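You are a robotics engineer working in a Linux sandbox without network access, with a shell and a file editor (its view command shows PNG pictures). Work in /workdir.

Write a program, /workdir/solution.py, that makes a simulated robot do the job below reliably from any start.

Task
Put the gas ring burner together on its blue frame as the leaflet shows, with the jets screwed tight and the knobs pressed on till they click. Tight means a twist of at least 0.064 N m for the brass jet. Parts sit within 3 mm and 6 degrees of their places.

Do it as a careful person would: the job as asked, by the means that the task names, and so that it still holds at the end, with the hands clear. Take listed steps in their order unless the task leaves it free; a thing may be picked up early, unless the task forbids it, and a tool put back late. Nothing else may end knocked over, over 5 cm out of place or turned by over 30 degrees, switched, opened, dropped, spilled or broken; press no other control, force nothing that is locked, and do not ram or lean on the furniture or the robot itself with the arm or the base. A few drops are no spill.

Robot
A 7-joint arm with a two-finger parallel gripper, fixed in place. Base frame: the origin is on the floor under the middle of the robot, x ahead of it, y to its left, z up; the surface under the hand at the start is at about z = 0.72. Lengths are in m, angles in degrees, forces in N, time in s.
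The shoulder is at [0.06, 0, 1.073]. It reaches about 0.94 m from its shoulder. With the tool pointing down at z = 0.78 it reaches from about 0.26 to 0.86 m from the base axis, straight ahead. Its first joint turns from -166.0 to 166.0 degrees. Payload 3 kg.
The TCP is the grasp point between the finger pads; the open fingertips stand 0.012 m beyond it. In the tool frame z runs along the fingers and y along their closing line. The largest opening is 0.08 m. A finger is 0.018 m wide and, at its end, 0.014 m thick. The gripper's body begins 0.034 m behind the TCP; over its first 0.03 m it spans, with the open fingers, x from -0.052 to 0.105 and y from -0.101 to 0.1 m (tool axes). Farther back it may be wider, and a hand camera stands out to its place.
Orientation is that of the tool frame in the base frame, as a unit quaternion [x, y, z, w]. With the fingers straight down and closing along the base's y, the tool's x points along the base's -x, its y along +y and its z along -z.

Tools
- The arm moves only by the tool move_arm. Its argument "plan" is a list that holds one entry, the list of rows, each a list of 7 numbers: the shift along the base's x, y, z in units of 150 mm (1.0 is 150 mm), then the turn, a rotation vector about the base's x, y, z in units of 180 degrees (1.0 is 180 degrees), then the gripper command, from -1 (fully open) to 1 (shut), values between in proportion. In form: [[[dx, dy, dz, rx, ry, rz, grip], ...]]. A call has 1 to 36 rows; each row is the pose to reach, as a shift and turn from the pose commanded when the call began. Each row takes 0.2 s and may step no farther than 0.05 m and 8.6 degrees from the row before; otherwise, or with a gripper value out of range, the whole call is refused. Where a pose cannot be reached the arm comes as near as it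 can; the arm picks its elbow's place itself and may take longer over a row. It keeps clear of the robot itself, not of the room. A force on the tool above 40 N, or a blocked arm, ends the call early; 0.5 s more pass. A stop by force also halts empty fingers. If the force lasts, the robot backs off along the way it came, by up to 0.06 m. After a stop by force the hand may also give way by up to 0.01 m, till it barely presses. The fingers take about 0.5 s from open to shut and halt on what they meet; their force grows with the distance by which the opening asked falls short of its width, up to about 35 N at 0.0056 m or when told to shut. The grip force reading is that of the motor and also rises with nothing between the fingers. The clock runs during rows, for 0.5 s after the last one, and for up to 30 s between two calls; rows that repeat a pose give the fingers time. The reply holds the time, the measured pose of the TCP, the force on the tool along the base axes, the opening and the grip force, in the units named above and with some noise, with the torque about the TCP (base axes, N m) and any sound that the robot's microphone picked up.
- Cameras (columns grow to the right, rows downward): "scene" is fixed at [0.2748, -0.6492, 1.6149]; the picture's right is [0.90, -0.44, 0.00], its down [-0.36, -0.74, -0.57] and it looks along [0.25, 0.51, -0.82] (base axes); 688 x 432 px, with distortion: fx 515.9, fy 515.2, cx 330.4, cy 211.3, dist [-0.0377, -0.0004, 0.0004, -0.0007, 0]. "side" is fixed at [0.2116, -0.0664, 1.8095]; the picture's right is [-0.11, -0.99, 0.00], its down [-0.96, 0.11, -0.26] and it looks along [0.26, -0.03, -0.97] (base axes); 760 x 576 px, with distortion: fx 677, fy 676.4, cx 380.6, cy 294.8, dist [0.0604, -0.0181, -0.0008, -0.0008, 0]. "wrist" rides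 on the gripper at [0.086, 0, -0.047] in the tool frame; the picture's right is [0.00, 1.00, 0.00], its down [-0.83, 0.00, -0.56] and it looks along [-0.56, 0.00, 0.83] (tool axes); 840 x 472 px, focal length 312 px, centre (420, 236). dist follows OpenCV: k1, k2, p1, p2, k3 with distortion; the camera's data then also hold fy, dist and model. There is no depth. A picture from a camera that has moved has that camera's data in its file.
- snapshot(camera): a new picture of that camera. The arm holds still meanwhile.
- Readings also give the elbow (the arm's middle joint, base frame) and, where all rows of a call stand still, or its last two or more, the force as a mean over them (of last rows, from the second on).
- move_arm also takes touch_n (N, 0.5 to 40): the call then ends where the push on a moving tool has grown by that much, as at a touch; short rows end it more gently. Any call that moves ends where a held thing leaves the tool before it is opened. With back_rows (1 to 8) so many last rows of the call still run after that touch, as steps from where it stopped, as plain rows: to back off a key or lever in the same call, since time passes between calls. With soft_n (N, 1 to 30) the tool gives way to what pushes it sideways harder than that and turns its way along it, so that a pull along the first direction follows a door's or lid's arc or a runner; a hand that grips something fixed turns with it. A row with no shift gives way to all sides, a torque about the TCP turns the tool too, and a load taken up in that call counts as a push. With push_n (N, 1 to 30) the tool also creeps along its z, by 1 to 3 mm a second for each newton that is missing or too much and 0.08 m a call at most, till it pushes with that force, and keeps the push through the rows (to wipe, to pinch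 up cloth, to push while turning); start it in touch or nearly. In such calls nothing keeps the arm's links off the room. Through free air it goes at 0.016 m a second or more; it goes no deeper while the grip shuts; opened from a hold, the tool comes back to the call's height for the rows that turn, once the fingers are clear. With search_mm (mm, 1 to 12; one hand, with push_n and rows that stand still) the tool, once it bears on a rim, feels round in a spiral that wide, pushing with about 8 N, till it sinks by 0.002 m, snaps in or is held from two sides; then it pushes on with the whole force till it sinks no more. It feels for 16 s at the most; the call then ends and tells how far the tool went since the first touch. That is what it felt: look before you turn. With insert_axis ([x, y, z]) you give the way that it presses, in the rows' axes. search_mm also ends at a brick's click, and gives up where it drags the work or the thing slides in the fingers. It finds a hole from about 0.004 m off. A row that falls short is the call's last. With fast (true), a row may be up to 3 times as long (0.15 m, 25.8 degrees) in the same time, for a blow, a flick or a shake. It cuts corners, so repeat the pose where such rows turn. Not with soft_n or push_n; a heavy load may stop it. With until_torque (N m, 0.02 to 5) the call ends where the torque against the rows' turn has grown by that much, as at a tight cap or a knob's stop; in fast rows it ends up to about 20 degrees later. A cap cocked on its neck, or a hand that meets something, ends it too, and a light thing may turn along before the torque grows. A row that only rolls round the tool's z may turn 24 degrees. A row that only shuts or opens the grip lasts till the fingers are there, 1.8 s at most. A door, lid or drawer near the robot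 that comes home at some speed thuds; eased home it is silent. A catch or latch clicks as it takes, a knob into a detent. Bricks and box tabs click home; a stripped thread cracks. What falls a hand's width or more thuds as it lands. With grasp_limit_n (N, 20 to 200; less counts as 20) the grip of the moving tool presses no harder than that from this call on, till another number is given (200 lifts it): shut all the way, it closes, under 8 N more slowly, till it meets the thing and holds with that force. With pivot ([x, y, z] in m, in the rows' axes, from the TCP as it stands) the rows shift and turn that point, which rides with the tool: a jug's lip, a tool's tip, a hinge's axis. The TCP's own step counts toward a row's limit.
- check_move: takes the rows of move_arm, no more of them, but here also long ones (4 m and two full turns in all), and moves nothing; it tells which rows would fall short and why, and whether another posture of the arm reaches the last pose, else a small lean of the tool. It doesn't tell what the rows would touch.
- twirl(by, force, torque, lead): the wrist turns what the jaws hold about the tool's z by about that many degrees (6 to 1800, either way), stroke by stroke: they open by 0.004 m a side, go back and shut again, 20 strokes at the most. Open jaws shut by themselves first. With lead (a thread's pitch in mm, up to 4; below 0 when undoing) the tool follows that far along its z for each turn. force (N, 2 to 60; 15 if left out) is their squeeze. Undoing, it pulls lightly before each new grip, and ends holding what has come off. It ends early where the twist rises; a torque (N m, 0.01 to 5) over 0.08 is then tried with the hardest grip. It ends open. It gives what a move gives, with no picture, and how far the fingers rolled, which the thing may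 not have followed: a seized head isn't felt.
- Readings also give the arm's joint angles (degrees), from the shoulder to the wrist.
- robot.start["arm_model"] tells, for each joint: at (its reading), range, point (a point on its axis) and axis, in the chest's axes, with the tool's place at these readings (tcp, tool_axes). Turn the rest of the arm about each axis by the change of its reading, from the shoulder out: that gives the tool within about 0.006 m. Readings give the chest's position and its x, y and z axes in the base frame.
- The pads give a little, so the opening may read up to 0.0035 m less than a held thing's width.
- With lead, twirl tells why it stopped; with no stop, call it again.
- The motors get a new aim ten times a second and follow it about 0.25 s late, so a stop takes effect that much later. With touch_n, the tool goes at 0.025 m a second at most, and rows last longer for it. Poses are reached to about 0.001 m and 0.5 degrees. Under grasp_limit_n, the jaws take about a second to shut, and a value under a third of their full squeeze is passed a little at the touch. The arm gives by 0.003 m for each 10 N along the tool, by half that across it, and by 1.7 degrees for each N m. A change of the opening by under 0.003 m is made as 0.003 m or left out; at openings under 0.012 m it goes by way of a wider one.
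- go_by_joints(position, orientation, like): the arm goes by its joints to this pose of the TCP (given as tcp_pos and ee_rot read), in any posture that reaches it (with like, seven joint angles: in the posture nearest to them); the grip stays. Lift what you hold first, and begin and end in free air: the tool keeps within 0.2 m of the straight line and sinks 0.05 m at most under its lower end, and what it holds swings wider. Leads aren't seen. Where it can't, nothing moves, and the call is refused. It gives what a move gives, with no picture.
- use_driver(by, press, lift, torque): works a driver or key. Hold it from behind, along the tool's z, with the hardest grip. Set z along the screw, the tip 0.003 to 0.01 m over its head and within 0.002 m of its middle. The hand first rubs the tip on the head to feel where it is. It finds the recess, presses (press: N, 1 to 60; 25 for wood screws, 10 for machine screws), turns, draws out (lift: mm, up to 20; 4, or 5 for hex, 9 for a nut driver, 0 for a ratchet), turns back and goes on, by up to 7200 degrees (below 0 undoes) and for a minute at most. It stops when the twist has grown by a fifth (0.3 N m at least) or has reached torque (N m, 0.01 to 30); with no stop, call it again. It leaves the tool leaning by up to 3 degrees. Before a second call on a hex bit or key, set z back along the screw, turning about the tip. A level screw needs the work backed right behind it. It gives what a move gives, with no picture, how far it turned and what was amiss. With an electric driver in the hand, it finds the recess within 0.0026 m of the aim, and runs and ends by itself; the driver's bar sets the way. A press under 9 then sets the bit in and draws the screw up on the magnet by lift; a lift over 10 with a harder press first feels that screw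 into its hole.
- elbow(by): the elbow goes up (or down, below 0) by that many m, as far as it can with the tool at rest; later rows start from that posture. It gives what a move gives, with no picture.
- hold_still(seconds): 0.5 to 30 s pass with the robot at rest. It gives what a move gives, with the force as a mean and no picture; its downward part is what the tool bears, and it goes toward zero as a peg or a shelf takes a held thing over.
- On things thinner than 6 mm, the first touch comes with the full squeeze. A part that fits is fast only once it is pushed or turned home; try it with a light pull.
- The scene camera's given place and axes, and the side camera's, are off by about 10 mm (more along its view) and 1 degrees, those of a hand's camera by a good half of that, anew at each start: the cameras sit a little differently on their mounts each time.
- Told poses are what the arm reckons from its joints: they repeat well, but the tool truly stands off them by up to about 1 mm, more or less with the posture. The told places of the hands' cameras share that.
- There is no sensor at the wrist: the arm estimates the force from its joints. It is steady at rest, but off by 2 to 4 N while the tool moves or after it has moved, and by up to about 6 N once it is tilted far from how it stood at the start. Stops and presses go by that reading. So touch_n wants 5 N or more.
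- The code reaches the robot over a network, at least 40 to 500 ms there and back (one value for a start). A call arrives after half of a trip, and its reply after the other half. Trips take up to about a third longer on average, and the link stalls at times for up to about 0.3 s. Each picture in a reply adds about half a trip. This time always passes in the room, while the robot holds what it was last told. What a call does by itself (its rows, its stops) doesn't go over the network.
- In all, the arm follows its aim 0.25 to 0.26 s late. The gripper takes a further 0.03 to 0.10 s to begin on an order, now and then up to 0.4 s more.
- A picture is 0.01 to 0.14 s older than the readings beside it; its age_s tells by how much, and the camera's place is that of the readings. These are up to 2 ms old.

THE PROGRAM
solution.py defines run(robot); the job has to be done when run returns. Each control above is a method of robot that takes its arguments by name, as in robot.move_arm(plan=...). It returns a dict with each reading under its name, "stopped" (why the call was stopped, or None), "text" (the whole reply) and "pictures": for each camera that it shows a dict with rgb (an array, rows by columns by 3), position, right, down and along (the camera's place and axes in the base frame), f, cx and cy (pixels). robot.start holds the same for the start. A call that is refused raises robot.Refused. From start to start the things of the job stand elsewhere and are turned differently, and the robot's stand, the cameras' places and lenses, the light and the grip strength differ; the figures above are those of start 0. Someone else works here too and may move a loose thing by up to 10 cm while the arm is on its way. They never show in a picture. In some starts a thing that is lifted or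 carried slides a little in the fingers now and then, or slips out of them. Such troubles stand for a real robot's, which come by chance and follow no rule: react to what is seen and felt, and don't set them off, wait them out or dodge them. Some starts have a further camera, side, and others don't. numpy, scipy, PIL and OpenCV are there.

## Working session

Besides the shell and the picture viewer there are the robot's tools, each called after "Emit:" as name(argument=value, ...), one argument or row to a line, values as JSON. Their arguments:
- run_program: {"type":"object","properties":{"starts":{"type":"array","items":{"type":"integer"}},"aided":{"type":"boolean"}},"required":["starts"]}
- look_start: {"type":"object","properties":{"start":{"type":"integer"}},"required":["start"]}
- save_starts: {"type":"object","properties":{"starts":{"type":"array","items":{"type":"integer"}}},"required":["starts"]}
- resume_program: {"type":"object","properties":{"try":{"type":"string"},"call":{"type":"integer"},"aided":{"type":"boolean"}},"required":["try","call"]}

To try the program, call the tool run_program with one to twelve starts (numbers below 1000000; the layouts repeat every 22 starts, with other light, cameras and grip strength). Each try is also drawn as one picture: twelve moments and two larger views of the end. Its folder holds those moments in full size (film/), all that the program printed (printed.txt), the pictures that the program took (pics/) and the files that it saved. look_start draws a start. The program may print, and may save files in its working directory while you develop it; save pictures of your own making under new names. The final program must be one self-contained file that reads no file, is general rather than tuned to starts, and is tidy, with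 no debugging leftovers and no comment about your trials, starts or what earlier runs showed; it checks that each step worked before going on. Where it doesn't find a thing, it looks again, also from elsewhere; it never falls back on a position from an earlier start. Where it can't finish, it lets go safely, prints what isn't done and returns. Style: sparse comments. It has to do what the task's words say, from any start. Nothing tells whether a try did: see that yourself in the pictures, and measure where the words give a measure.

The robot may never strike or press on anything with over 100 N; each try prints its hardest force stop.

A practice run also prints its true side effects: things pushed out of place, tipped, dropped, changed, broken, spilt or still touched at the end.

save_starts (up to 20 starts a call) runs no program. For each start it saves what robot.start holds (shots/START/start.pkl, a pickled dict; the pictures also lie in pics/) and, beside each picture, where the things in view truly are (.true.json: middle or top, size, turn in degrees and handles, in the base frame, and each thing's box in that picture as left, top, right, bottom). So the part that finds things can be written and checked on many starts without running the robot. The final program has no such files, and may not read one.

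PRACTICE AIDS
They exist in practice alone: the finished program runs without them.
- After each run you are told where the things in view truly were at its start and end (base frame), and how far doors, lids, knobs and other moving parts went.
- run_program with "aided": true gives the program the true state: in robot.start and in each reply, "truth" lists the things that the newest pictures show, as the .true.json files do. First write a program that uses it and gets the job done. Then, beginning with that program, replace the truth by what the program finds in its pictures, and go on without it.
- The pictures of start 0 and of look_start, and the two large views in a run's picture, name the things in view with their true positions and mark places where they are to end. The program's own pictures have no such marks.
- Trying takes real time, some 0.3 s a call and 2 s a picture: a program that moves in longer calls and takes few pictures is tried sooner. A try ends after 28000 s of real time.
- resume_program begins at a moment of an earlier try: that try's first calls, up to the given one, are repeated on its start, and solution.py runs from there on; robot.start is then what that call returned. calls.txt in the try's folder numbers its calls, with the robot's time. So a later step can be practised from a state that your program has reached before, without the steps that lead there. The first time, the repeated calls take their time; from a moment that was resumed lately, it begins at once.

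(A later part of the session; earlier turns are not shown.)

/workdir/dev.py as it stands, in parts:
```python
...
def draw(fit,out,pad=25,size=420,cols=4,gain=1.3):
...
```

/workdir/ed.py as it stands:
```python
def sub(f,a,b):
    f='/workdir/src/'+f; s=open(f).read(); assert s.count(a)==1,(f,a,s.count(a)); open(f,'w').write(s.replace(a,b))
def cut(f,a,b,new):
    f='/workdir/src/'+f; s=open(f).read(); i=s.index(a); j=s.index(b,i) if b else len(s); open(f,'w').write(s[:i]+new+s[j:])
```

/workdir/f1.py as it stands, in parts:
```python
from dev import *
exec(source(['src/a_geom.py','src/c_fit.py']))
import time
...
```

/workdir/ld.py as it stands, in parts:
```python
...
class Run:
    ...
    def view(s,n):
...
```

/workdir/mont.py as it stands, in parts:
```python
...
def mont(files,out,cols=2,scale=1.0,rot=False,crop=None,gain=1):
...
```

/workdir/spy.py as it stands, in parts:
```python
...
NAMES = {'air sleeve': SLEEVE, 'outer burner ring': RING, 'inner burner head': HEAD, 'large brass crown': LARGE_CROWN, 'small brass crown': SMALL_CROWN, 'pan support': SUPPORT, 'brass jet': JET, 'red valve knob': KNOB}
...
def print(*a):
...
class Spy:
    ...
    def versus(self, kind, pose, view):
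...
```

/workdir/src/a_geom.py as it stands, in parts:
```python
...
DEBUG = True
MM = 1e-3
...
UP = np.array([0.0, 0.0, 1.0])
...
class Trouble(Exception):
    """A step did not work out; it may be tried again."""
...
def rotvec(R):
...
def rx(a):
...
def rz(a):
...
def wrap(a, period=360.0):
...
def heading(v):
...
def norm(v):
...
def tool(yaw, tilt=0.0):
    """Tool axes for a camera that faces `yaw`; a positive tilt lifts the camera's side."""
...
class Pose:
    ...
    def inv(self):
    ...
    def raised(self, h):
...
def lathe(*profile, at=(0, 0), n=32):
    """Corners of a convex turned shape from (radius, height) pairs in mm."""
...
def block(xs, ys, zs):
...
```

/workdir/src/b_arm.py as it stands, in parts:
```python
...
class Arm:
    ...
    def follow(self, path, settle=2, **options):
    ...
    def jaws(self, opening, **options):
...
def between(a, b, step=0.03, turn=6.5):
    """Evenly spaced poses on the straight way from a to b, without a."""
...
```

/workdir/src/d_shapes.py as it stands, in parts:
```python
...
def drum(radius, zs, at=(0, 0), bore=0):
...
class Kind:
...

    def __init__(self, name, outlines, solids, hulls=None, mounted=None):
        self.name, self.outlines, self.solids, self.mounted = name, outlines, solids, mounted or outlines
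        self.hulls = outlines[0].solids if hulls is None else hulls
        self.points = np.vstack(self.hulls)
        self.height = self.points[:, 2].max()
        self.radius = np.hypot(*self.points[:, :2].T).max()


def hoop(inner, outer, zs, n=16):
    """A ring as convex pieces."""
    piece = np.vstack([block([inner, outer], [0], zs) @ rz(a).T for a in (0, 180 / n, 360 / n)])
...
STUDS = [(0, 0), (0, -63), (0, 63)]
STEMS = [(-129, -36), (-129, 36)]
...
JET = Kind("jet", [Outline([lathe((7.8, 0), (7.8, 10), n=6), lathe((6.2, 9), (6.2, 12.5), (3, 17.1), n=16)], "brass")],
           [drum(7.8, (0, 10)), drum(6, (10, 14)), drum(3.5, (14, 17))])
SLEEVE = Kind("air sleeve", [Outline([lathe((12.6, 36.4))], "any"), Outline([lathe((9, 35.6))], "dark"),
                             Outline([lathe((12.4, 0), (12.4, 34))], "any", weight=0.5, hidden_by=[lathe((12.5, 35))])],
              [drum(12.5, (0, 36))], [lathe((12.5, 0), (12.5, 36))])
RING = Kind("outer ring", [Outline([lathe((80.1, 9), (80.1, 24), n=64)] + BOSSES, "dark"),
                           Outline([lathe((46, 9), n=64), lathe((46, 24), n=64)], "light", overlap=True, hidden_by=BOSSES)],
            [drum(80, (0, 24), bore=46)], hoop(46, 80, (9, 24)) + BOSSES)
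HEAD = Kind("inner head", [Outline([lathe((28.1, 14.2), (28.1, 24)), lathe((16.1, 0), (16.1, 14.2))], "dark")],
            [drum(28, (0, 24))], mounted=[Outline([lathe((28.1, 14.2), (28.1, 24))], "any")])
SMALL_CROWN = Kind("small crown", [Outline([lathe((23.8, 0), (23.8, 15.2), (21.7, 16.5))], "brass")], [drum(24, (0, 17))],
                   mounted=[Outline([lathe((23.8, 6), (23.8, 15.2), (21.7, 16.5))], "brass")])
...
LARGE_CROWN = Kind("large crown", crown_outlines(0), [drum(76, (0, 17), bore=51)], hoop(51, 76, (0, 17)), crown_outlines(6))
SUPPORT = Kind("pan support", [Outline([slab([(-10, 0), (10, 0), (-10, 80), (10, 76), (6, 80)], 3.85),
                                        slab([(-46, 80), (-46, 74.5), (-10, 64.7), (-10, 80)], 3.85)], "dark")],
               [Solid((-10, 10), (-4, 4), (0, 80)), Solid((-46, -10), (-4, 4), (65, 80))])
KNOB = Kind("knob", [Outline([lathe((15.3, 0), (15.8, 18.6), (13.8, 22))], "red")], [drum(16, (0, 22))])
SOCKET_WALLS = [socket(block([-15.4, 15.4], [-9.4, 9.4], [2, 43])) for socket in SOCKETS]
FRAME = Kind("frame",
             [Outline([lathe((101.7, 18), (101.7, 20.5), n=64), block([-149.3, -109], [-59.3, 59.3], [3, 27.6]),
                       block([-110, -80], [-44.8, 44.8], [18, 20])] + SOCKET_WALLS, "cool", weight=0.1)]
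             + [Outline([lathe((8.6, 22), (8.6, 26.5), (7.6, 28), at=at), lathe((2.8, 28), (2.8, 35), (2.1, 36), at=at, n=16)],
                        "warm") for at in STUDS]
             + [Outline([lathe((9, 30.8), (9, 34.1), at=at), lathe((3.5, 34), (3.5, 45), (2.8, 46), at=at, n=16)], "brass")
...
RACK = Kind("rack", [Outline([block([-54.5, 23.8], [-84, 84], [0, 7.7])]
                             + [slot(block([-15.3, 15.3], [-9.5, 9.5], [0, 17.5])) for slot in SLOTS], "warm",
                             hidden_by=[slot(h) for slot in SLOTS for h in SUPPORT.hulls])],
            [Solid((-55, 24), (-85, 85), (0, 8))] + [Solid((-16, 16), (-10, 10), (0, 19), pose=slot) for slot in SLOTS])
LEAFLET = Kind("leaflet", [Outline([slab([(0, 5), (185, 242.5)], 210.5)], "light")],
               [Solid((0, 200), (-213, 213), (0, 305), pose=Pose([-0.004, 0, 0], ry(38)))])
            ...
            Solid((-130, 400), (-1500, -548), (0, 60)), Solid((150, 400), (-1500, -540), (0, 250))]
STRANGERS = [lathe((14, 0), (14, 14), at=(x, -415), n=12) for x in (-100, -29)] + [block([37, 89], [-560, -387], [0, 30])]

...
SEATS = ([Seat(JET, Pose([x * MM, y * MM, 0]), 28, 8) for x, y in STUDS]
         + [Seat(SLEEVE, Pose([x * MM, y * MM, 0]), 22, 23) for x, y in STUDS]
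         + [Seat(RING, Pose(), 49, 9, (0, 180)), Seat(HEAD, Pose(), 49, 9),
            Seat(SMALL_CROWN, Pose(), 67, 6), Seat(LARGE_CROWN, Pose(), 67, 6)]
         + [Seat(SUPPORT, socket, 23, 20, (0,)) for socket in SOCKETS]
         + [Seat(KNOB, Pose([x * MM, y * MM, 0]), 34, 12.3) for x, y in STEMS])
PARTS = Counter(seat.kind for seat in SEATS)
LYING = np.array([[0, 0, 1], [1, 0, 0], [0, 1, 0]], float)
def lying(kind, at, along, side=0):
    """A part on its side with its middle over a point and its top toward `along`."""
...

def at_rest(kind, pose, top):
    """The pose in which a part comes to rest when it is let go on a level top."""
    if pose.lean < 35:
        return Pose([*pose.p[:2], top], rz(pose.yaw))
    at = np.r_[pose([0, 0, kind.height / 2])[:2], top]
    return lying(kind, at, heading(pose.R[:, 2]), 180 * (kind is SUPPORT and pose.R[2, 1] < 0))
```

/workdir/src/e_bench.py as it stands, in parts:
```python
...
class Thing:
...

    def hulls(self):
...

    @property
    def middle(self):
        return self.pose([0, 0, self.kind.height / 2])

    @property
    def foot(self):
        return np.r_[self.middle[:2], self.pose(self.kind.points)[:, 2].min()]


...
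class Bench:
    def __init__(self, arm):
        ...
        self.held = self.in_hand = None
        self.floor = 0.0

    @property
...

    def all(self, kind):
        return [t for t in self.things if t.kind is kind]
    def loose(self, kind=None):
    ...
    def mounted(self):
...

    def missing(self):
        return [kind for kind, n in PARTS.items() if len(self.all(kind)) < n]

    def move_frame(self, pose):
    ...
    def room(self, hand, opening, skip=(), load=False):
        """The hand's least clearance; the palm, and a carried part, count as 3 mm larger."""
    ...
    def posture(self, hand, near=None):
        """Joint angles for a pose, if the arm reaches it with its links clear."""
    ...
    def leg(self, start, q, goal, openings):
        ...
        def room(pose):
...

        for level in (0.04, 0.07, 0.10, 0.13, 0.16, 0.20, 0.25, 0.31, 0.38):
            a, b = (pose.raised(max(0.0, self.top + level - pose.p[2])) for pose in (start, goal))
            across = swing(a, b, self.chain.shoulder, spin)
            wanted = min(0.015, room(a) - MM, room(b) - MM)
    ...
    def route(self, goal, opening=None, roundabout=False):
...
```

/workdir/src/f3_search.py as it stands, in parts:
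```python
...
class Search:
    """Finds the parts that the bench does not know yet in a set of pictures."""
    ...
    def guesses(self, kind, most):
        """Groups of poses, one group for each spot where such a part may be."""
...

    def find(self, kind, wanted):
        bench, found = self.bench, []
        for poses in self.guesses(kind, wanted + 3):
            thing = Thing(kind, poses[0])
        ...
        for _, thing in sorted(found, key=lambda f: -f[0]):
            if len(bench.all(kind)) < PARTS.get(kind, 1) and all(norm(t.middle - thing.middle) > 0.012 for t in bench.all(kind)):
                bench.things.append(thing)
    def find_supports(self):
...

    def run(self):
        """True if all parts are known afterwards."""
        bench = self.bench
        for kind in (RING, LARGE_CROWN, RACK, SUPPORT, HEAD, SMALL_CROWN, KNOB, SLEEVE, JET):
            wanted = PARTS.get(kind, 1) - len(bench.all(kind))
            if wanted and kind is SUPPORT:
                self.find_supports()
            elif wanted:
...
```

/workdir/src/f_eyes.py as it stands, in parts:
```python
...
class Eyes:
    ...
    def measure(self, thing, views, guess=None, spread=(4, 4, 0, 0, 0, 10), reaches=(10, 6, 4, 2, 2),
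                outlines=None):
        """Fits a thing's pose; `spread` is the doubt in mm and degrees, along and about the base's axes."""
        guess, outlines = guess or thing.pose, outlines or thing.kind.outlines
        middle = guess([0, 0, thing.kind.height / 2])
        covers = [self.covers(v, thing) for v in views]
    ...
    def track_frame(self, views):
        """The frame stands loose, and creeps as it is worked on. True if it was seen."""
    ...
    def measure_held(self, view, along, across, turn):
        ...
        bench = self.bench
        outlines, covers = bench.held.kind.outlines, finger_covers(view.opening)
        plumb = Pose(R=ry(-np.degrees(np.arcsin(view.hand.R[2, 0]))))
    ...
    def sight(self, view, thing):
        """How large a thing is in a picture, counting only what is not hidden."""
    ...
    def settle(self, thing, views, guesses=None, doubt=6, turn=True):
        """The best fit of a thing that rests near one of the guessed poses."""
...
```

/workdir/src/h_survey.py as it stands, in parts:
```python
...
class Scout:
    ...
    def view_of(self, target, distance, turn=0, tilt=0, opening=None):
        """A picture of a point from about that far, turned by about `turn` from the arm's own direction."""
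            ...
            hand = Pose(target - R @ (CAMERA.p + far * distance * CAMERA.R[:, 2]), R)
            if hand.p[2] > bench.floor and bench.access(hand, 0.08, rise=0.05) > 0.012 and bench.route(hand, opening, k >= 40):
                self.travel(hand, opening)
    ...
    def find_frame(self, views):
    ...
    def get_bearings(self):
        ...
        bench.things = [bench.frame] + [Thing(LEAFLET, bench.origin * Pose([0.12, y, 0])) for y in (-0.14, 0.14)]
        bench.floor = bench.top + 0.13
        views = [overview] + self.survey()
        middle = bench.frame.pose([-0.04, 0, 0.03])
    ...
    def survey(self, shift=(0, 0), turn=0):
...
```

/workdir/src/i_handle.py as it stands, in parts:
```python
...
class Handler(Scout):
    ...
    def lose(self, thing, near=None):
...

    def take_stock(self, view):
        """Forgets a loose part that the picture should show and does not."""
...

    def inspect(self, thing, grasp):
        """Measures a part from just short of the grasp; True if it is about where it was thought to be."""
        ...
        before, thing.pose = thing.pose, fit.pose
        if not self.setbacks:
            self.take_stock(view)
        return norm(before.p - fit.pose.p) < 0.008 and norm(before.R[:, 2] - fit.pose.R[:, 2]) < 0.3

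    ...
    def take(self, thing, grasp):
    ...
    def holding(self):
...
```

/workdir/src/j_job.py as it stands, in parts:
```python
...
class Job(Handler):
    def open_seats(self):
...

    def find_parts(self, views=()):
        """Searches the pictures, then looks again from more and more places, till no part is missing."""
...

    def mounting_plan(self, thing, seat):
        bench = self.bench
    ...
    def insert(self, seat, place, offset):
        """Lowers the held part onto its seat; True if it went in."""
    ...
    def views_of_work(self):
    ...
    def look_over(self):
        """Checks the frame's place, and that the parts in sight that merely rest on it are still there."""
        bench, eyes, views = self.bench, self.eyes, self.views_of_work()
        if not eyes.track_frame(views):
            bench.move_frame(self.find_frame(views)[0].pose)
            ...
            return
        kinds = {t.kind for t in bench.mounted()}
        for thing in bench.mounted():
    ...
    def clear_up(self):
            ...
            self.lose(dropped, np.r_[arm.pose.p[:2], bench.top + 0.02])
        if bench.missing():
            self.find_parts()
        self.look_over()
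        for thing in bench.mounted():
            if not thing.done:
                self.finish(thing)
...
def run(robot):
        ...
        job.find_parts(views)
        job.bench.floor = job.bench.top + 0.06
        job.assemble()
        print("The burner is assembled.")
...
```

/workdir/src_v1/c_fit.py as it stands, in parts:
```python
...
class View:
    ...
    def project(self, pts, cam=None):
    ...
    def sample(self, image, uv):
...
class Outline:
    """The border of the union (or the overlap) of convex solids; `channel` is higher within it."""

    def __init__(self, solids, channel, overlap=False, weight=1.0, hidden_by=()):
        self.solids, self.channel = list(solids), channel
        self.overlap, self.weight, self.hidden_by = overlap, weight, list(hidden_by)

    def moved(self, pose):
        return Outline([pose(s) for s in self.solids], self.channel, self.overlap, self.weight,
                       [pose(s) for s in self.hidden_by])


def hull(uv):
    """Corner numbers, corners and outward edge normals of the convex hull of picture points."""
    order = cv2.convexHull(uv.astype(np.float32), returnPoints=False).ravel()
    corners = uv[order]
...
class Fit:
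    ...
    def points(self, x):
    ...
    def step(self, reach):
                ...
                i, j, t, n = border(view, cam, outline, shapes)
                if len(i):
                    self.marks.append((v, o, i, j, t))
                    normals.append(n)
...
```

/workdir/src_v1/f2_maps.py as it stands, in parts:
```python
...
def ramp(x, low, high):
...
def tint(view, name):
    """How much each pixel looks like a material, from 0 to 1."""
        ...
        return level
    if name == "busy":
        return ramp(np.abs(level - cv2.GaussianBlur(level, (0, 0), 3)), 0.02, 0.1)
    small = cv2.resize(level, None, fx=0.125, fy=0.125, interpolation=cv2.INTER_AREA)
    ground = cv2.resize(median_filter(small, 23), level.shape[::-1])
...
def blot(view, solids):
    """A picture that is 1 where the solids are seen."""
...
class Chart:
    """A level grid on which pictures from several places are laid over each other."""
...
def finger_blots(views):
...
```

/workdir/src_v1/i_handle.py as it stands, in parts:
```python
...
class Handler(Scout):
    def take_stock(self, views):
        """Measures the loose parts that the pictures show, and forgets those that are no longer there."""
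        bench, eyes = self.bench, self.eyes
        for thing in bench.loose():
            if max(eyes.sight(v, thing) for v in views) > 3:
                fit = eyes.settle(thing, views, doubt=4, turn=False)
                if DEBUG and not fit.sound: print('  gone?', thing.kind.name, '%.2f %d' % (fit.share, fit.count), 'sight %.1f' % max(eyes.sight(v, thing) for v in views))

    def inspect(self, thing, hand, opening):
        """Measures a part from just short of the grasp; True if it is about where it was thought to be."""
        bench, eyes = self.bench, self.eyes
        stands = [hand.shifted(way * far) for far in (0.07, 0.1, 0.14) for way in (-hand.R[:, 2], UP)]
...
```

View /workdir/v/m.png

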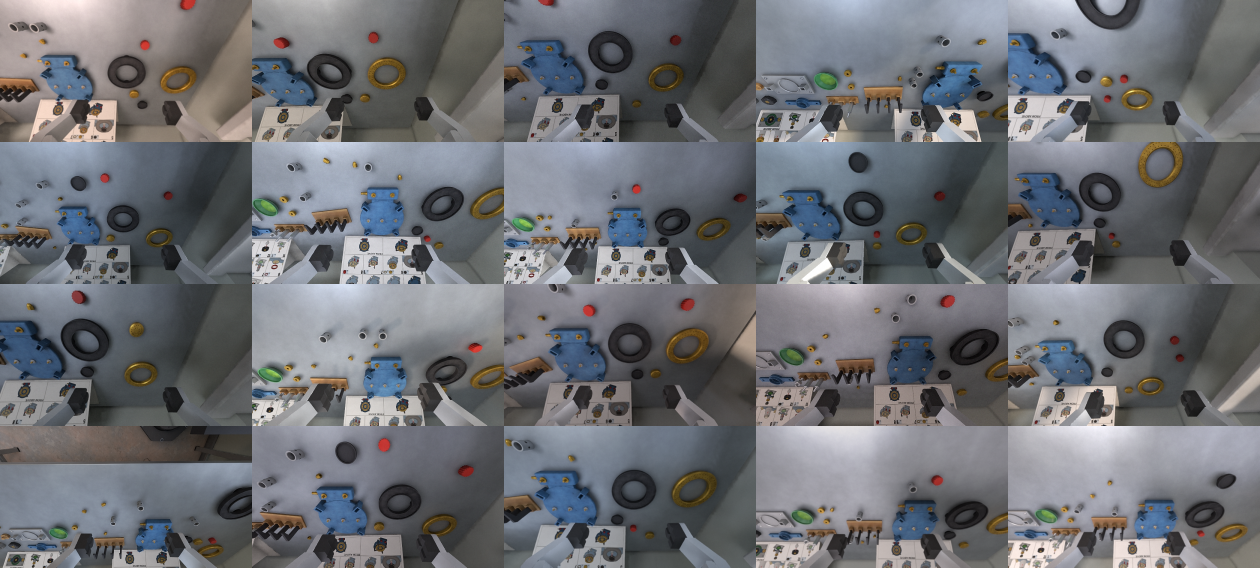

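```bash
cd /workdir && cp -r src src_v2 && cat > /tmp/e.py <<'EOF'
import sys; sys.path.insert(0,'/workdir')
from ed import *
# outlines that are only seen from one side
sub('c_fit.py','''    """The border of the union (or the overlap) of convex solids; `channel` is higher within it."""

    def __init__(self, solids, channel, overlap=False, weight=1.0, hidden_by=()):
        self.solids, self.channel = list(solids), channel
        self.overlap, self.weight, self.hidden_by = overlap, weight, list(hidden_by)

    def moved(self, pose):
        return Outline([pose(s) for s in self.solids], self.channel, self.overlap, self.weight,
                       [pose(s) for s in self.hidden_by])
''','''    """The border of the union (or the overlap) of convex solids; `channel` is higher within it."""

    def __init__(self, solids, channel, overlap=False, weight=1.0, hidden_by=(), facing=None):
        self.solids, self.channel, self.facing = list(solids), channel, facing
        self.overlap, self.weight, self.hidden_by = overlap, weight, list(hidden_by)

    def moved(self, pose):
        return Outline([pose(s) for s in self.solids], self.channel, self.overlap, self.weight,
                       [pose(s) for s in self.hidden_by], None if self.facing is None else pose.R @ self.facing)

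    def faces(self, eye):
        way = eye - self.solids[0].mean(axis=0)
        return self.facing is None or way @ self.facing > 0.3 * norm(way)
''')
sub('c_fit.py','''                if len(i):
''','''                if len(i) and outline.faces(cam.p):
''')
sub('d_shapes.py','''    def __init__(self, name, outlines, solids, hulls=None, mounted=None):
        self.name, self.outlines, self.solids, self.mounted = name, outlines, solids, mounted or outlines
''','''    def __init__(self, name, outlines, solids, hulls=None, mounted=None, fallen=None):
        self.name, self.solids = name, solids
        self.outlines, self.mounted, self.fallen = outlines, mounted or outlines, fallen or outlines
''')
sub('d_shapes.py','''        self.radius = np.hypot(*self.points[:, :2].T).max()
''','''        self.radius = np.hypot(*self.points[:, :2].T).max()

    def looks(self, pose):
        return self.outlines if pose.lean < 30 else self.fallen
''')
sub('d_shapes.py','''              [drum(12.5, (0, 36))], [lathe((12.5, 0), (12.5, 36))])
''','''              [drum(12.5, (0, 36))], [lathe((12.5, 0), (12.5, 36))],
              fallen=[Outline([lathe((12.5, 0), (12.5, 36))], "any"), Outline([lathe((9, 35.8))], "dark", facing=UP),
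                      Outline([lathe((9, 0.2))], "dark", facing=-UP)])
''')
sub('f_eyes.py','''        guess, outlines = guess or thing.pose, outlines or thing.kind.outlines
''','''        guess = guess or thing.pose
        outlines = outlines or thing.kind.looks(guess)
''')
sub('f_eyes.py','''bench.held.kind.outlines, finger_covers''','''bench.held.kind.looks(view.hand * bench.in_hand), finger_covers''')
sub('f2_maps.py','''    if name == "busy":
        return ramp(np.abs(level - cv2.GaussianBlur(level, (0, 0), 3)), 0.02, 0.1)
''','''    if name == "steel":
        busy = ramp(np.abs(level - cv2.GaussianBlur(level, (0, 0), 2.5)), 0.015, 0.06)
        closed = cv2.morphologyEx(busy, cv2.MORPH_CLOSE, cv2.getStructuringElement(cv2.MORPH_ELLIPSE, (21, 21)))
        return cv2.erode(closed, np.ones((5, 5), np.uint8)) * ramp(np.abs(r - b) / (r + b), 0.2, 0.12)
''')
EOF
python /tmp/e.py; grep -n '"busy"' src/*.py; cat > /tmp/t.py <<'EOF'
import sys; sys.path.insert(0,'/workdir')
from ld import *
r=Run('012_start8'); ims=[]
for n in (208,210,212,214):
    v=r.view(n); ims.append(cv2.cvtColor((tint(v,'steel')*255).astype(np.uint8),cv2.COLOR_GRAY2BGR))
mont(ims,'/workdir/v/m.png',2,.6)
EOF
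python /tmp/t.py
```

```text
(no output)
```

View /workdir/v/m.png

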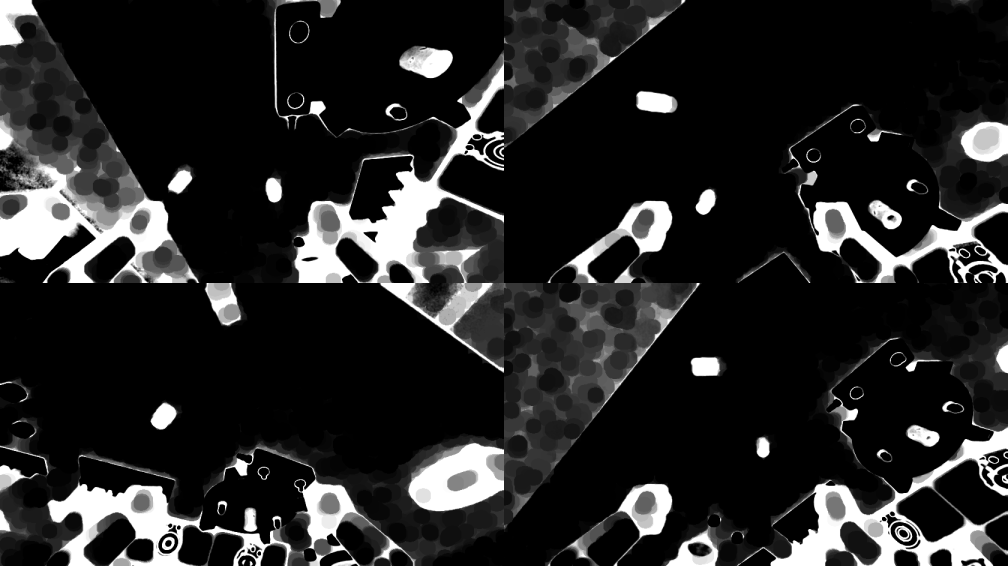

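```bash
cd /workdir && cat > src/f4_hunt.py <<'EOF'


MATERIALS = {JET: "brass", SMALL_CROWN: "brass", LARGE_CROWN: "brass", RACK: "brass", KNOB: "red", SLEEVE: "steel",
             RING: "dark", HEAD: "dark", SUPPORT: "dark"}
FITTINGS = {"brass": [lathe((10, 22), (10, 37), at=at, n=8) for at in STUDS] + [lathe((10, 30), (10, 47), at=at, n=8) for at in STEMS]
            + [block([-137, -121], [-95, -58], [6, 26])], "red": [], "dark": SOCKET_WALLS, "steel": SOCKET_WALLS}


class Hunt:
    """Finds a part that has been dropped or moved, however it lies."""

    def __init__(self, eyes, views, kind):
        self.eyes, self.bench, self.views, self.kind = eyes, eyes.bench, views, kind
        self.random = np.random.default_rng(0)
        self.signs = [self.evidence(view) for view in views]

    def evidence(self, view):
        """1 where a pixel shows the part's material, -1 where it does not, and 0 where it cannot tell."""
        bench, material = self.bench, MATERIALS[self.kind]
        others = [t for t in bench.things if t.kind is not FRAME]
        confusing = {material, None} | ({"steel", "dark"} if material in ("steel", "dark") else set())
        alike = [h for t in others if MATERIALS.get(t.kind) in confusing for h in t.hulls()]
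        alike += [bench.frame.pose(h) for h in FITTINGS[material]] + [bench.origin(h) for h in STRANGERS]
        worktop = bench.origin(block(np.arange(-405, 300, 20), np.arange(-480, 600, 20), [0, 30]))
        unknown = blot(view, alike) | (1 - blot(view, [worktop]))
        unknown = cv2.dilate(unknown, np.ones((5, 5), np.uint8)) | cv2.dilate(finger_blots([view])[0], np.ones((13, 13), np.uint8))
        sign = 2 * tint(view, material) - 1
        sign = np.where(blot(view, [h for t in others for h in t.hulls()]), np.maximum(sign, -0.3), sign)
        sign = cv2.GaussianBlur((sign * (1 - unknown)).astype(np.float32), (0, 0), 1.2)
        sign[[0, -1]], sign[:, [0, -1]] = 0, 0
        return sign

    def votes(self, points):
        return sum(view.sample(sign, np.clip(view.project(points), -9, 9999)) for view, sign in zip(self.views, self.signs))

    def spots(self, most, near=None):
        """Points that seem to lie within such a part, the likeliest first."""
        bench, size = self.bench, {JET: 5, SUPPORT: 5}.get(self.kind, 10)
        if near is None:
            chart = Chart(bench.origin, (-405, 300), (-480, 600), 3)
        else:
            chart = Chart(Pose([*near[:2], bench.top]), (-70, 70), (-70, 70), 2)
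        heights = np.arange(0.6 * size, 110, 1.2 * size)
        ball = cv2.getStructuringElement(cv2.MORPH_ELLIPSE, (2 * (size // chart.cell) + 1,) * 2).astype(np.float32)
        scores = np.array([cv2.filter2D(self.votes(chart.points + h * MM * UP), -1, ball / ball.sum()) - h / 200 for h in heights])
        chart.points[..., 2] += heights[scores.argmax(axis=0)] * MM
        return chart.peaks(scores.max(axis=0), 0.5, max(25, self.kind.radius / MM), most)

    def poses(self, spot, most=6):
        """Unlike poses in which the part covers its material in all pictures, by climbing from random ones."""
        kind, random, n = self.kind, self.random, 240
        body = []
        for solid in itertools.islice(itertools.cycle(kind.hulls), 96):
            a, b = random.choice(solid, 2)
            body.append(0.9 * (a + (b - a) * random.uniform()) + 0.1 * solid.mean(axis=0))
        middle = np.mean(body, axis=0)
        body = np.array(body) - middle

        def merit(p, R):
            points = body @ R.transpose(0, 2, 1) + p[:, None]
            low = (points[..., 2].min(axis=1) - self.bench.top) / MM
            return self.votes(points).mean(axis=1) - 0.1 * np.maximum(0, -low) - 0.01 * np.clip(low - 3, 0, 10)

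        level = [np.eye(3), rx(180), LYING, LYING @ rz(180)]
        R = np.array([rz(random.uniform(0, 360)) @ level[k % 4] if k < 0.6 * n else Rotation.from_quat(random.normal(size=4)).as_matrix()
                      for k in range(n)])
        p = spot - np.einsum("nij,nj->ni", R, random.choice(body, n)) * (1 if kind.radius > 0.04 else 0.4)
        score = merit(p, R)
        for pace in np.geomspace(1, 0.1, 60):
            turns = Rotation.from_rotvec(random.normal(size=(n, 3)) * [10, 10, 25] * pace, degrees=True).as_matrix()
            p2, R2 = p + random.normal(size=(n, 3)) * pace * (0.002 + kind.radius / 8), turns @ R
            score2 = merit(p2, R2)
            better = score2 > score
            p[better], R[better], score[better] = p2[better], R2[better], score2[better]
        found, axes = [], [0, 2] if kind in (SUPPORT, RACK) else [2]
        for k in np.argsort(-score)[:n // 2]:
            pose = Pose(p[k] - R[k] @ middle, R[k])
            if len(found) < most and all(norm((pose.R - f.R)[:, axes]) > 0.45 or norm(pose.p - f.p) > 0.015 for f in found):
                found.append(pose)
        return found

    def identify(self, spot):
        """The part near a spot, or None."""
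        eyes, kind, views = self.eyes, self.kind, self.views
        thing, fits = Thing(kind, Pose()), []
        for pose in self.poses(spot):
            for thing.pose in [pose] + [end_for_end(kind, pose)] * (kind not in (SUPPORT, RACK, SLEEVE)):
                fits.append(eyes.measure(thing, views, None, (4, 4, 4, 12, 12, 15), (8, 6, 4, 3, 2, 2)))
        for fit in sorted(fits, key=lambda f: -f.quality)[:4]:
            thing.pose = levelled(kind, fit.pose, self.bench.top)
            fits.append(eyes.settle(thing, views, doubt=3))
            fits[-1].share += 0.06
        best = max(fits, key=lambda f: f.quality * (f.count > 30))
        thing.pose = best.pose
        if DEBUG: print('  hunted', kind.name, np.round(thing.middle, 3), 'low %.1f lean %.0f' % ((thing.foot[2] - self.bench.top) / MM, best.pose.lean), '%.2f/%.2f n %d' % (best.share, best.error, best.count), eyes.arm.robot.versus(kind, best.pose, views[0]))
        inside = self.votes(thing.pose(np.array([[h.mean(axis=0) for h in kind.hulls]]))).mean()
        return thing if best.sound and inside > 0.3 else None
EOF
cat > /tmp/e.py <<'EOF'
import sys; sys.path.insert(0,'/workdir')
from ed import *
sub('f2_maps.py','''        busy = ramp(np.abs(level - cv2.GaussianBlur(level, (0, 0), 2.5)), 0.015, 0.06)
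        closed = cv2.morphologyEx(busy, cv2.MORPH_CLOSE, cv2.getStructuringElement(cv2.MORPH_ELLIPSE, (21, 21)))
''','''        detail = np.abs(level - cv2.GaussianBlur(level, (0, 0), 2.5))
        busy = ramp(detail - 3.5 * np.median(detail), 0.005, 0.045)
        closed = cv2.morphologyEx(busy, cv2.MORPH_CLOSE, cv2.getStructuringElement(cv2.MORPH_ELLIPSE, (27, 27)))
''')
sub('d_shapes.py','''def at_rest(''','''def end_for_end(kind, pose):
    return pose * Pose([0, 0, kind.height], rx(180))


def levelled(kind, pose, top):
    """The nearest pose in which a part stands or lies flat; on the worktop if it is about that low."""
    middle = pose([0, 0, kind.height / 2])
    low = pose(kind.points)[:, 2].min()
    flat = at_rest(kind, pose, top)
    return flat.raised(middle[2] - flat([0, 0, kind.height / 2])[2]) if low > top + 0.004 else flat


def at_rest(''')
sub('d_shapes.py','''    if pose.lean < 35:
        return Pose([*pose.p[:2], top], rz(pose.yaw))
    at = np.r_[pose([0, 0, kind.height / 2])[:2], top]
''','''    at = np.r_[pose([0, 0, kind.height / 2])[:2], top]
    if pose.lean < 35:
        return Pose([*pose.p[:2], top], rz(pose.yaw))
    if pose.lean > 145:
        return end_for_end(kind, Pose(at, rz(pose.yaw)))
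''')
sub('d_shapes.py','''+ [block([37, 89], [-560, -387], [0, 30])]''','''+ \\
    [block([37, 89], [-560, -387], [0, 30]), lathe((45, 0), (45, 29), at=(-63, -498), n=16)]''')
EOF
python /tmp/e.py
cat >> ld.py <<'EOF'
EOF
cat > hu.py <<'EOF'
"""offline hunt: python hu.py RUN kind pics...  (bench = last state before the first picture, less the things in 'drop')"""
from ld import *
import time
exec(open('/workdir/spy.py').read().split('import builtins')[0])
exec('class Spy:'+open('/workdir/spy.py').read().split('class Spy:')[1])
KINDS={k.name:k for k in (JET,SLEEVE,RING,HEAD,SMALL_CROWN,LARGE_CROWN,SUPPORT,KNOB,FRAME,RACK,LEAFLET)}
START=pickle.load(open('/workdir/shots/0/start.pkl','rb'))
def rig(r,n,start=START):
    class Rb: pass
    rb=Rb(); rb.start=start; sp=Spy.__new__(Spy); sp.start=start; sp.pic=n; sp.Refused=Exception
    tr=json.load(open(r.d+'/truths.json')); sp.truth=tr.get(str(n)) or []; sp.n=0
    job=Job(sp); st=json.load(open(r.d+'/states.json')); s=st[str(max(int(k) for k in st if int(k)<=n))]
    P=lambda l:Pose(*l); b=job.bench
    job.eyes.mount=P(s['mount']); b.origin=P(s['origin'])
    for name,p,seat,done in s['things']:
        t=Thing(KINDS[name],P(p)); t.seat=None if seat is None else SEATS[seat]; t.done=done; b.things.append(t)
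    b.frame=b.things[0]
    return job
if __name__=='__main__':
    r=Run(sys.argv[1]); kind=[k for n,k in KINDS.items() if sys.argv[2] in n][0]; ns=[int(a) for a in sys.argv[3:]]
    job=rig(r,ns[0]); views=[r.view(n) for n in ns]; b=job.bench
    if kind not in b.missing():
        T=[t for t in job.arm.robot.truth if NAMES.get(t['name']) is kind]
        b.things.remove(max(b.loose(kind),key=lambda t:min(norm(t.middle-a['centre']) for a in T)))
    t0=time.time(); h=Hunt(job.eyes,views,kind); sp=h.spots(4); print([(np.round(a,3),round(s,2)) for a,s in sp],time.time()-t0)
    th=h.identify(sp[0][0]); print(th,time.time()-t0)
    ims=[cv2.cvtColor(((s+1)*127).astype(np.uint8),cv2.COLOR_GRAY2BGR) for s in h.signs]
    mont(ims,'/workdir/v/e.png',3,.5)
    if th: draw(job.eyes.measure(th,views,None,(.1,)*6,(2,)),'/workdir/v/m.png',size=330)
EOF
OMP_NUM_THREADS=1 python hu.py 012_start8 sleeve 208 210 212
```

```text
[(array([ 0.332, -0.357,  0.726]), 2.97), (array([ 0.557, -0.24 ,  0.726]), 2.53), (array([ 0.326, -0.351,  0.75 ]), 2.24), (array([ 0.314, -0.375,  0.726]), 2.03)] 0.1968364715576172
  hunted air sleeve [ 0.327 -0.361  0.733] low 0.0 lean 90 0.89/0.47 n 219 pic 208 TRUE [0.4 0.1 0.2] tilt 90/90
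<ld.Thing object at 0x7f4bf0cefc50> 0.5991477966308594
```

```bash
cd /workdir && python -c "
from dev import *
mont([cv2.imread('v/e.png'),cv2.imread('v/m.png')],'v/m2.png',1,1)"
```

```text
(no output)
```

View /workdir/v/m2.png

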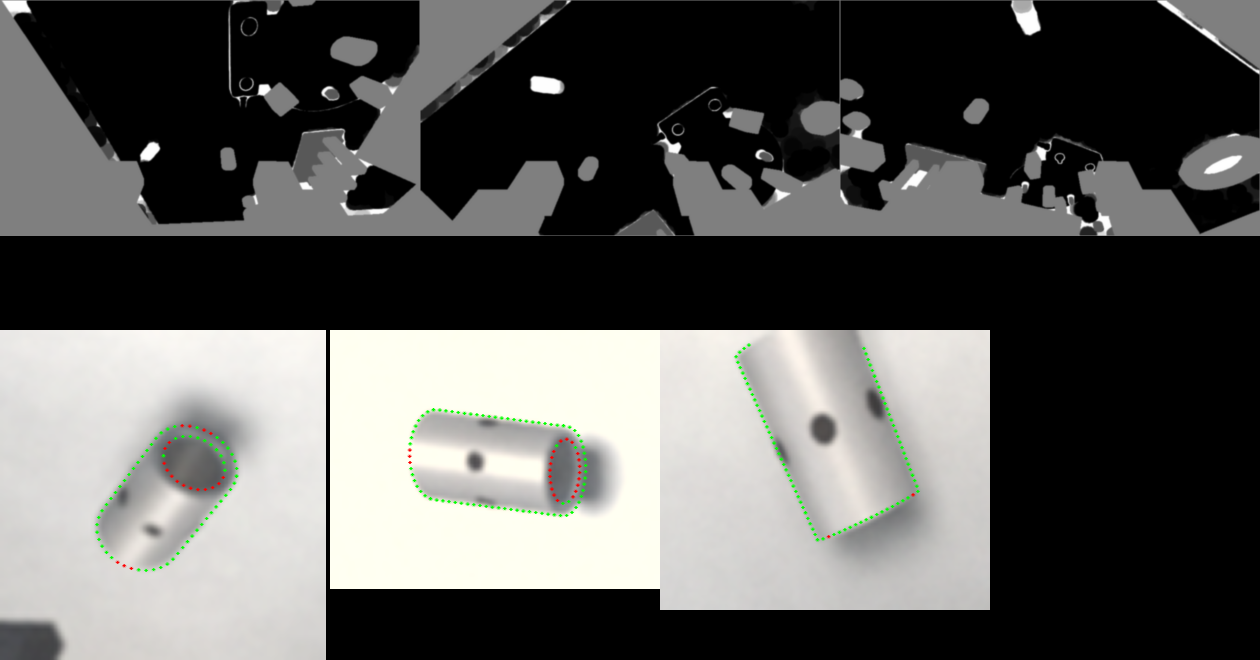

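```bash
cd /workdir && cp src_v2/c_fit.py src/c_fit.py && cat > /tmp/e.py <<'EOF'
import sys; sys.path.insert(0,'/workdir')
from ed import *
sub('d_shapes.py','''[lathe((12.5, 0), (12.5, 36))],
              fallen=[Outline([lathe((12.5, 0), (12.5, 36))], "any"), Outline([lathe((9, 35.8))], "dark", facing=UP),
                      Outline([lathe((9, 0.2))], "dark", facing=-UP)])
''','''[lathe((12.5, 0), (12.5, 36))], fallen=[Outline([lathe((12.5, 0), (12.5, 36))], "any")])
''')
cut('f2_maps.py','''    if name == "steel":''','''    small = cv2''','''    if name == "steel":
        detail = np.abs(level - cv2.GaussianBlur(level, (0, 0), 2.5))
        return ramp(detail - 3.5 * np.median(detail), 0.005, 0.045)
''')
cut('f4_hunt.py','''        sign = 2 * tint''','''        sign = cv2.Gauss''','''        known, share = blot(view, [h for t in others for h in t.hulls()]), tint(view, material)
        if material == "steel":
            blue = tint(view, "blue")
            edges = cv2.dilate(known | unknown, disc(3)) | cv2.dilate(blot(view, bench.frame.hulls()), disc(5))
            share = cv2.erode(cv2.morphologyEx(share * (1 - edges), cv2.MORPH_CLOSE, disc(13)), disc(2))
            share = np.maximum(share, blot(view, bench.frame.hulls())) * (1 - blue) * (1 - tint(view, "brass"))
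        sign = np.maximum(2 * share - 1, np.where(known, -0.3, -1))
''')
sub('f4_hunt.py','cv2.dilate(unknown, np.ones((5, 5), np.uint8)) | cv2.dilate(finger_blots([view])[0], np.ones((13, 13), np.uint8))','cv2.dilate(unknown, disc(2)) | cv2.dilate(finger_blots([view])[0], disc(6))')
sub('f4_hunt.py','cv2.getStructuringElement(cv2.MORPH_ELLIPSE, (2 * (size // chart.cell) + 1,) * 2).astype','disc(size // chart.cell).astype')
sub('f4_hunt.py','''class Hunt:''','''def disc(radius):
    return cv2.getStructuringElement(cv2.MORPH_ELLIPSE, (2 * radius + 1, 2 * radius + 1))


class Hunt:''')
sub('f4_hunt.py','np.arange(-405, 300, 20), np.arange(-480, 600, 20), [0, 30]','np.arange(-400, 300, 20), np.arange(-480, 600, 20), [0]')
EOF
python /tmp/e.py; OMP_NUM_THREADS=1 python hu.py 012_start8 sleeve 208 210 212; cat > /tmp/t.py <<'EOF'
import sys; sys.path.insert(0,'/workdir')
from hu import *
r=Run('012_start8'); job=rig(r,208); b=job.bench
th=Thing(SLEEVE,lying(SLEEVE,np.array([.327,-.361,b.top]),0))
views=[r.view(n) for n in (208,210,212,214)]
f=job.eyes.settle(th,views,[lying(SLEEVE,np.array([.327,-.361,b.top]),a) for a in range(0,180,20)]); th.pose=f.pose; print(f.share)
def prof(th,views):
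  for v in views:
    zs=np.arange(8,28.1,.25); A=np.radians(np.arange(0,360,2.))
    P=np.stack([12.5*np.cos(A)[None]+0*zs[:,None],12.5*np.sin(A)[None]+0*zs[:,None],zs[:,None]+0*A],-1)*MM
    W=th.pose(P); n=(P*[1,1,0])@th.pose.R.T; d=v.cam.p-W; vis=((n*d).sum(-1)/np.linalg.norm(n,axis=-1)/np.linalg.norm(d,axis=-1)>.5).all(0)
    L=v.sample(tint(v,'level'),v.project(W))[:,vis]
    if not vis.any(): continue
    D=np.maximum(np.median(L,0)-L-.2,0).sum(1); print('%.2f'%((D*zs).sum()/D.sum()),end=' ')
  print()
prof(th,views)
for t in b.all(SLEEVE):
    vs=[v for v in views if job.eyes.sight(v,t)>2]
    if vs: prof(t,vs)
EOF
python /tmp/t.py
```

```text
[(array([ 0.332, -0.357,  0.726]), 2.97), (array([ 0.326, -0.351,  0.75 ]), 2.3), (array([ 0.314, -0.375,  0.726]), 2.04), (array([ 0.344, -0.336,  0.762]), 0.68)] 0.23363971710205078
  hunted air sleeve [ 0.327 -0.361  0.733] low 0.0 lean 90 0.98/0.42 n 201 pic 208 TRUE [0.5 0.  0.2] tilt 90/90
<ld.Thing object at 0x7f319afefc50> 0.5986037254333496
0.9225352112676056
18.08 17.29 17.93 17.90 
18.57 18.43 18.52 18.64 
nan 
17.43 18.19 /tmp/t.py:14: RuntimeWarning: invalid value encountered in scalar divide
  D=np.maximum(np.median(L,0)-L-.2,0).sum(1); print('%.2f'%((D*zs).sum()/D.sum()),end=' ')
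```

```bash
cd /workdir && cat > /tmp/e.py <<'EOF'
import sys; sys.path.insert(0,'/workdir')
from ed import *
sub('f4_hunt.py','max(25, self.kind.radius / MM)','30 + self.kind.radius / MM')
sub('e_bench.py','''        self.floor = 0.0
''','')
sub('e_bench.py','''    def all(self, kind):''','''    @property
    def floor(self):
        """How low the hand may travel; it keeps high while a part is not accounted for."""
        return self.top + (0.13 if self.missing() else 0.04)

    def all(self, kind):''')
sub('e_bench.py','''        for level in (0.04, 0.07, 0.10, 0.13, 0.16, 0.20, 0.25, 0.31, 0.38):
            a, b = (pose.raised(max(0.0, self.top + level - pose.p[2])) for pose in (start, goal))
''','''        for level in self.floor + np.array([0, 0.03, 0.06, 0.09, 0.12, 0.16, 0.21, 0.27, 0.34]):
            a, b = (pose.raised(max(0.0, level - pose.p[2])) for pose in (start, goal))
''')
sub('h_survey.py','hand.p[2] > bench.floor and','hand.p[2] > max(bench.floor, bench.top + 0.06) and')
sub('h_survey.py','''        bench.floor = bench.top + 0.13
''','')
sub('j_job.py','''        job.bench.floor = job.bench.top + 0.06
''','')
cut('i_handle.py','''    def take_stock''','''    def inspect''','''    def take_stock(self, views):
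        """Forgets the loose things that the pictures should show and do not; True if there are none."""
        bench, eyes = self.bench, self.eyes
        shown = [t for t in bench.loose() + bench.all(RACK) if sum(eyes.sight(v, t) for v in views) > 4]
        gone = [t for t in shown if eyes.settle(t, views, doubt=4, turn=False).share < 0.35]
        for thing in gone:
            if DEBUG: print('  gone', thing.kind.name, np.round(thing.middle, 3), self.arm.robot.versus(thing.kind, thing.pose, views[0]))
            self.lose(thing)
        return not gone

''')
sub('i_handle.py','''        if not self.setbacks:
            self.take_stock(view)
''','''        if not self.setbacks and not self.take_stock([view]):
            raise Trouble("something has been moved")
''')
cut('j_job.py','''    def find_parts''','''    def mounting_plan''','''    def views_round(self, spot, distance):
        return [self.view_of(spot, distance, turn, tilt, 0.08) for turn, tilt in ((-65, 0), (0, 22), (65, 0))]

    def hunt(self, kind, views):
        """Takes a close look wherever the pictures hint at a missing part; True if it is found."""
        bench = self.bench
        for hint, _ in Hunt(self.eyes, views, kind).spots(2):
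            if DEBUG: print('  hint', kind.name, np.round(hint, 3), '%.1f' % _)
            hunt = Hunt(self.eyes, self.views_round(hint, 0.17 + kind.radius), kind)
            for spot, _ in hunt.spots(2, hint):
                thing = hunt.identify(spot)
                if thing:
                    bench.things.append(thing)
                    self.claim_seat(thing)
                    return True
        return False

    def claim_seat(self, thing):
        """A part may be found on its seat."""
        frame = self.bench.frame.pose
        for seat in self.open_seats():
            off = (frame * seat.pose).inv() * thing.pose
            if seat.kind is thing.kind and norm(off.p[:2]) < 2.5 * MM and abs(off.p[2]) < 0.6 * seat.entry and off.lean < 8:
                turn = min(seat.turns, key=lambda a: abs(wrap(a - off.yaw)))
                thing.pose, thing.seat = frame * seat.pose * Pose(R=rz(turn)), seat

    def find_parts(self, views=()):
        """Searches the pictures, then looks again from more and more places, till no part is missing."""
        bench, near, self.lost_at = self.bench, self.lost_at, None

        def looks():
            if views:
                Search(self.eyes, views).run()
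                yield views
            if near is not None:
                around = self.views_round(near, 0.28)
                self.take_stock(around)
                yield around
            for shift, turn in (((0, 0), 0), ((-70, 60), 50), ((40, -50), -50)):
                yield self.survey(shift, turn) + [self.view_of(bench.origin([-0.15, 0, 0]), 0.34, turn, 15)]

        for more in looks():
            for kind in BY_SIZE:
                while bench.lacks(kind) and self.hunt(kind, more):
                    pass
            if not bench.missing():
                return

''')
sub('e_bench.py','''    def missing(self):
        return [kind for kind, n in PARTS.items() if len(self.all(kind)) < n]
''','''    def lacks(self, kind):
        return max(0, PARTS.get(kind, 1) - len(self.all(kind)))

    def missing(self):
        return [kind for kind in PARTS if self.lacks(kind)]
''')
cut('f3_search.py','''    def run(self):''',None,'''    def run(self):
        for kind in filter(self.bench.lacks, BY_SIZE):
            if kind is SUPPORT:
                self.find_supports()
            else:
                self.find(kind)
''')
sub('f3_search.py','''    def find(self, kind, wanted):
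        bench, found = self.bench, []
        for poses in self.guesses(kind, wanted + 3):''','''    def find(self, kind):
        bench, found = self.bench, []
        for poses in self.guesses(kind, bench.lacks(kind) + 3):''')
sub('f3_search.py','if len(bench.all(kind)) < PARTS.get(kind, 1) and','if bench.lacks(kind) and')
sub('d_shapes.py','''LYING = ''','''BY_SIZE = RING, LARGE_CROWN, RACK, SUPPORT, HEAD, SMALL_CROWN, KNOB, SLEEVE, JET
LYING = ''')
cut('j_job.py','''        if not eyes.track_frame(views):''','''        kinds = {''','''        if not eyes.track_frame(views) and not any(t.kind is RING for t in bench.mounted()):
            bench.move_frame(self.find_frame(views)[0].pose)
            views = self.views_of_work()
            eyes.track_frame(views)
''')
sub('j_job.py','''        if bench.missing():
            self.find_parts()
        self.look_over()
''','''        if bench.missing():
            self.find_parts()
        if self.setbacks > 1:
            self.look_over()
''')
EOF
python /tmp/e.py; cat > inj.py <<'EOF'


# dev only: drop parts on purpose
DROPS = None
_travel = Job.travel
def _dropping(self, goal, opening=None):
    arm, bench = self.arm, self.bench
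    if not hasattr(self, 'rng'):
        self.rng = np.random.default_rng(int(arm.robot.start['pictures']['wrist']['rgb'].sum()) + SALT); self.left = dict(PLAN)
    rng = self.rng
    if bench.held and self.holding() and self.left.get(bench.held.kind.name, 0) > 0 and bench.held.pose.lean < 10 and not self.setbacks:
        path = bench.route(goal, opening, roundabout=True)
        if path:
            self.left[bench.held.kind.name] -= 1
            k = int(rng.uniform(*SPAN) * len(path)); R = arm.pose
            if k: arm.follow(path[:k], settle=0)
            if rng.uniform() < NASTY:
                h = arm.pose.raised(0.03); g = Pose(h.p, tool(heading(h.R[:, 1]) - 90, rng.choice([-28, 50, 64])))
                if bench.posture(g) is not None and bench.room(g, 0.08, load=True) > 0.01: arm.follow(between(arm.pose, h) + between(h, g)); path = [arm.pose] * (k + 4)
            o = arm.pose; rows = [[*((p.p - o.p) / .15), *(rotvec(p.R @ o.R.T) / 180), 1 - min(.08, self.width + .015) / .04] for p in (path + [path[-1]] * 4)[k:k + 3]]
            arm.take(arm.robot.move_arm(plan=[[[float(x) for x in r] for r in rows]])); arm.jaws(0)
            print('INJECTED drop of', bench.held.kind.name, 'call', arm.robot.n, np.round(o.p, 3))
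            raise Trouble('dropped')
    _travel(self, goal, opening)
Job.travel = _dropping
EOF
cat > /tmp/plan.py <<'EOF'
SALT, SPAN, NASTY = 0, (0.05, 0.6), 0.3
PLAN = {'jet': 1, 'air sleeve': 2, 'outer ring': 1, 'inner head': 1, 'small crown': 1, 'large crown': 1, 'pan support': 2, 'knob': 2}
EOF
sh mk.sh "inj.py /tmp/plan.py"
```

```text
(no output)
```

Emit:
run_program(
  starts=[15],
  aided=true,
)

```text
start 15: the program ran to its end; ended at 1763 s after 701 calls; force stops 0; side effects: none; picture: runs/013_start15/film.png
truly, at the start (base frame, m): air sleeve middle [0.801, -0.293, 0.738], turned 143.0 degrees; air sleeve middle [0.541, -0.231, 0.738], turned 144.0 degrees; air sleeve middle [0.784, -0.222, 0.738], turned 54.0 degrees; outer burner ring middle [0.409, 0.289, 0.732], turned 167.0 degrees; inner burner head middle [0.689, 0.227, 0.732], turned 68.0 degrees; large brass crown middle [0.721, 0.509, 0.728], turned 1.0 degrees; small brass crown middle [0.584, 0.308, 0.728], turned 172.0 degrees; pan support middle [0.652, -0.088, 0.768], turned -13.0 degrees; pan support middle [0.643, -0.131, 0.768], turned -13.0 degrees; pan support middle [0.633, -0.173, 0.768], turned -13.0 degrees; pan support middle [0.623, -0.216, 0.768], turned -13.0 degrees; brass jet middle [0.44, 0.05, 0.727], turned -128.0 degrees; brass jet middle [0.451, -0.037, 0.727], turned -143.0 degrees; brass jet middle [0.422, -0.153, 0.727], turned -42.0 degrees; red valve knob middle [0.634, 0.381, 0.731], turned -177.0 degrees; red valve knob middle [0.38, 0.504, 0.731], turned -95.0 degrees
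truly, at the end (base frame, m): air sleeve middle [0.65, 0.007, 0.76], turned -75.0 degrees; air sleeve middle [0.65, 0.133, 0.76], turned 11.0 degrees; air sleeve middle [0.649, 0.07, 0.76], turned 84.0 degrees; outer burner ring middle [0.65, 0.07, 0.781], turned 90.0 degrees; inner burner head middle [0.382, 0.253, 0.732], turned 38.0 degrees; large brass crown middle [0.721, 0.509, 0.728], turned 1.0 degrees; small brass crown middle [0.584, 0.308, 0.729], turned 172.0 degrees; pan support middle [0.653, -0.088, 0.768], turned -12.0 degrees; pan support middle [0.644, -0.131, 0.768], turned -12.0 degrees; pan support middle [0.634, -0.174, 0.768], turned -12.0 degrees; pan support middle [0.626, -0.218, 0.768], turned -12.0 degrees; brass jet middle [0.65, 0.133, 0.757], turned 7.0 degrees; brass jet middle [0.65, 0.007, 0.757], turned -158.0 degrees; red valve knob middle [0.634, 0.381, 0.731], turned -177.0 degrees; red valve knob middle [0.38, 0.504, 0.731], turned -95.0 degrees; burner frame middle [0.626, 0.07, 0.743], turned -90.0 degrees
INJECTED drop of jet call 41 [ 0.583 -0.11   0.85 ]
Trying again: dropped
MOVED #56 brass jet [[0.585, -0.106, 0.728]] -> [0.559, -0.151, 0.728] 0
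Trying again: the jet is not where it was
INJECTED drop of air sleeve call 278 [ 0.541 -0.231  0.88 ]
Trying again: dropped
INJECTED drop of air sleeve call 314 [ 0.787 -0.238  0.821]
Trying again: dropped
Trying again: the arm was stopped: stopped in row 5: the held thing left the tool; the commanded pose is now the measured one
INJECTED drop of outer ring call 420 [0.543 0.18  0.82 ]
Trying again: dropped
Trying again: row 1 steps farther than a row can; nothing moved
Trying again: the inner head is not where it was
Trying again: the inner head is not where it was
Trying again: the inner head is not where it was
Trying again: the inner head is not where it was
Trying again: the inner head is not where it was
Trying again: the inner head is not where it was
Not finished, as the inner head is not where it was. Still to do: inner head, small crown, large crown, pan support, pan support, pan support, pan support, knob, knob
```

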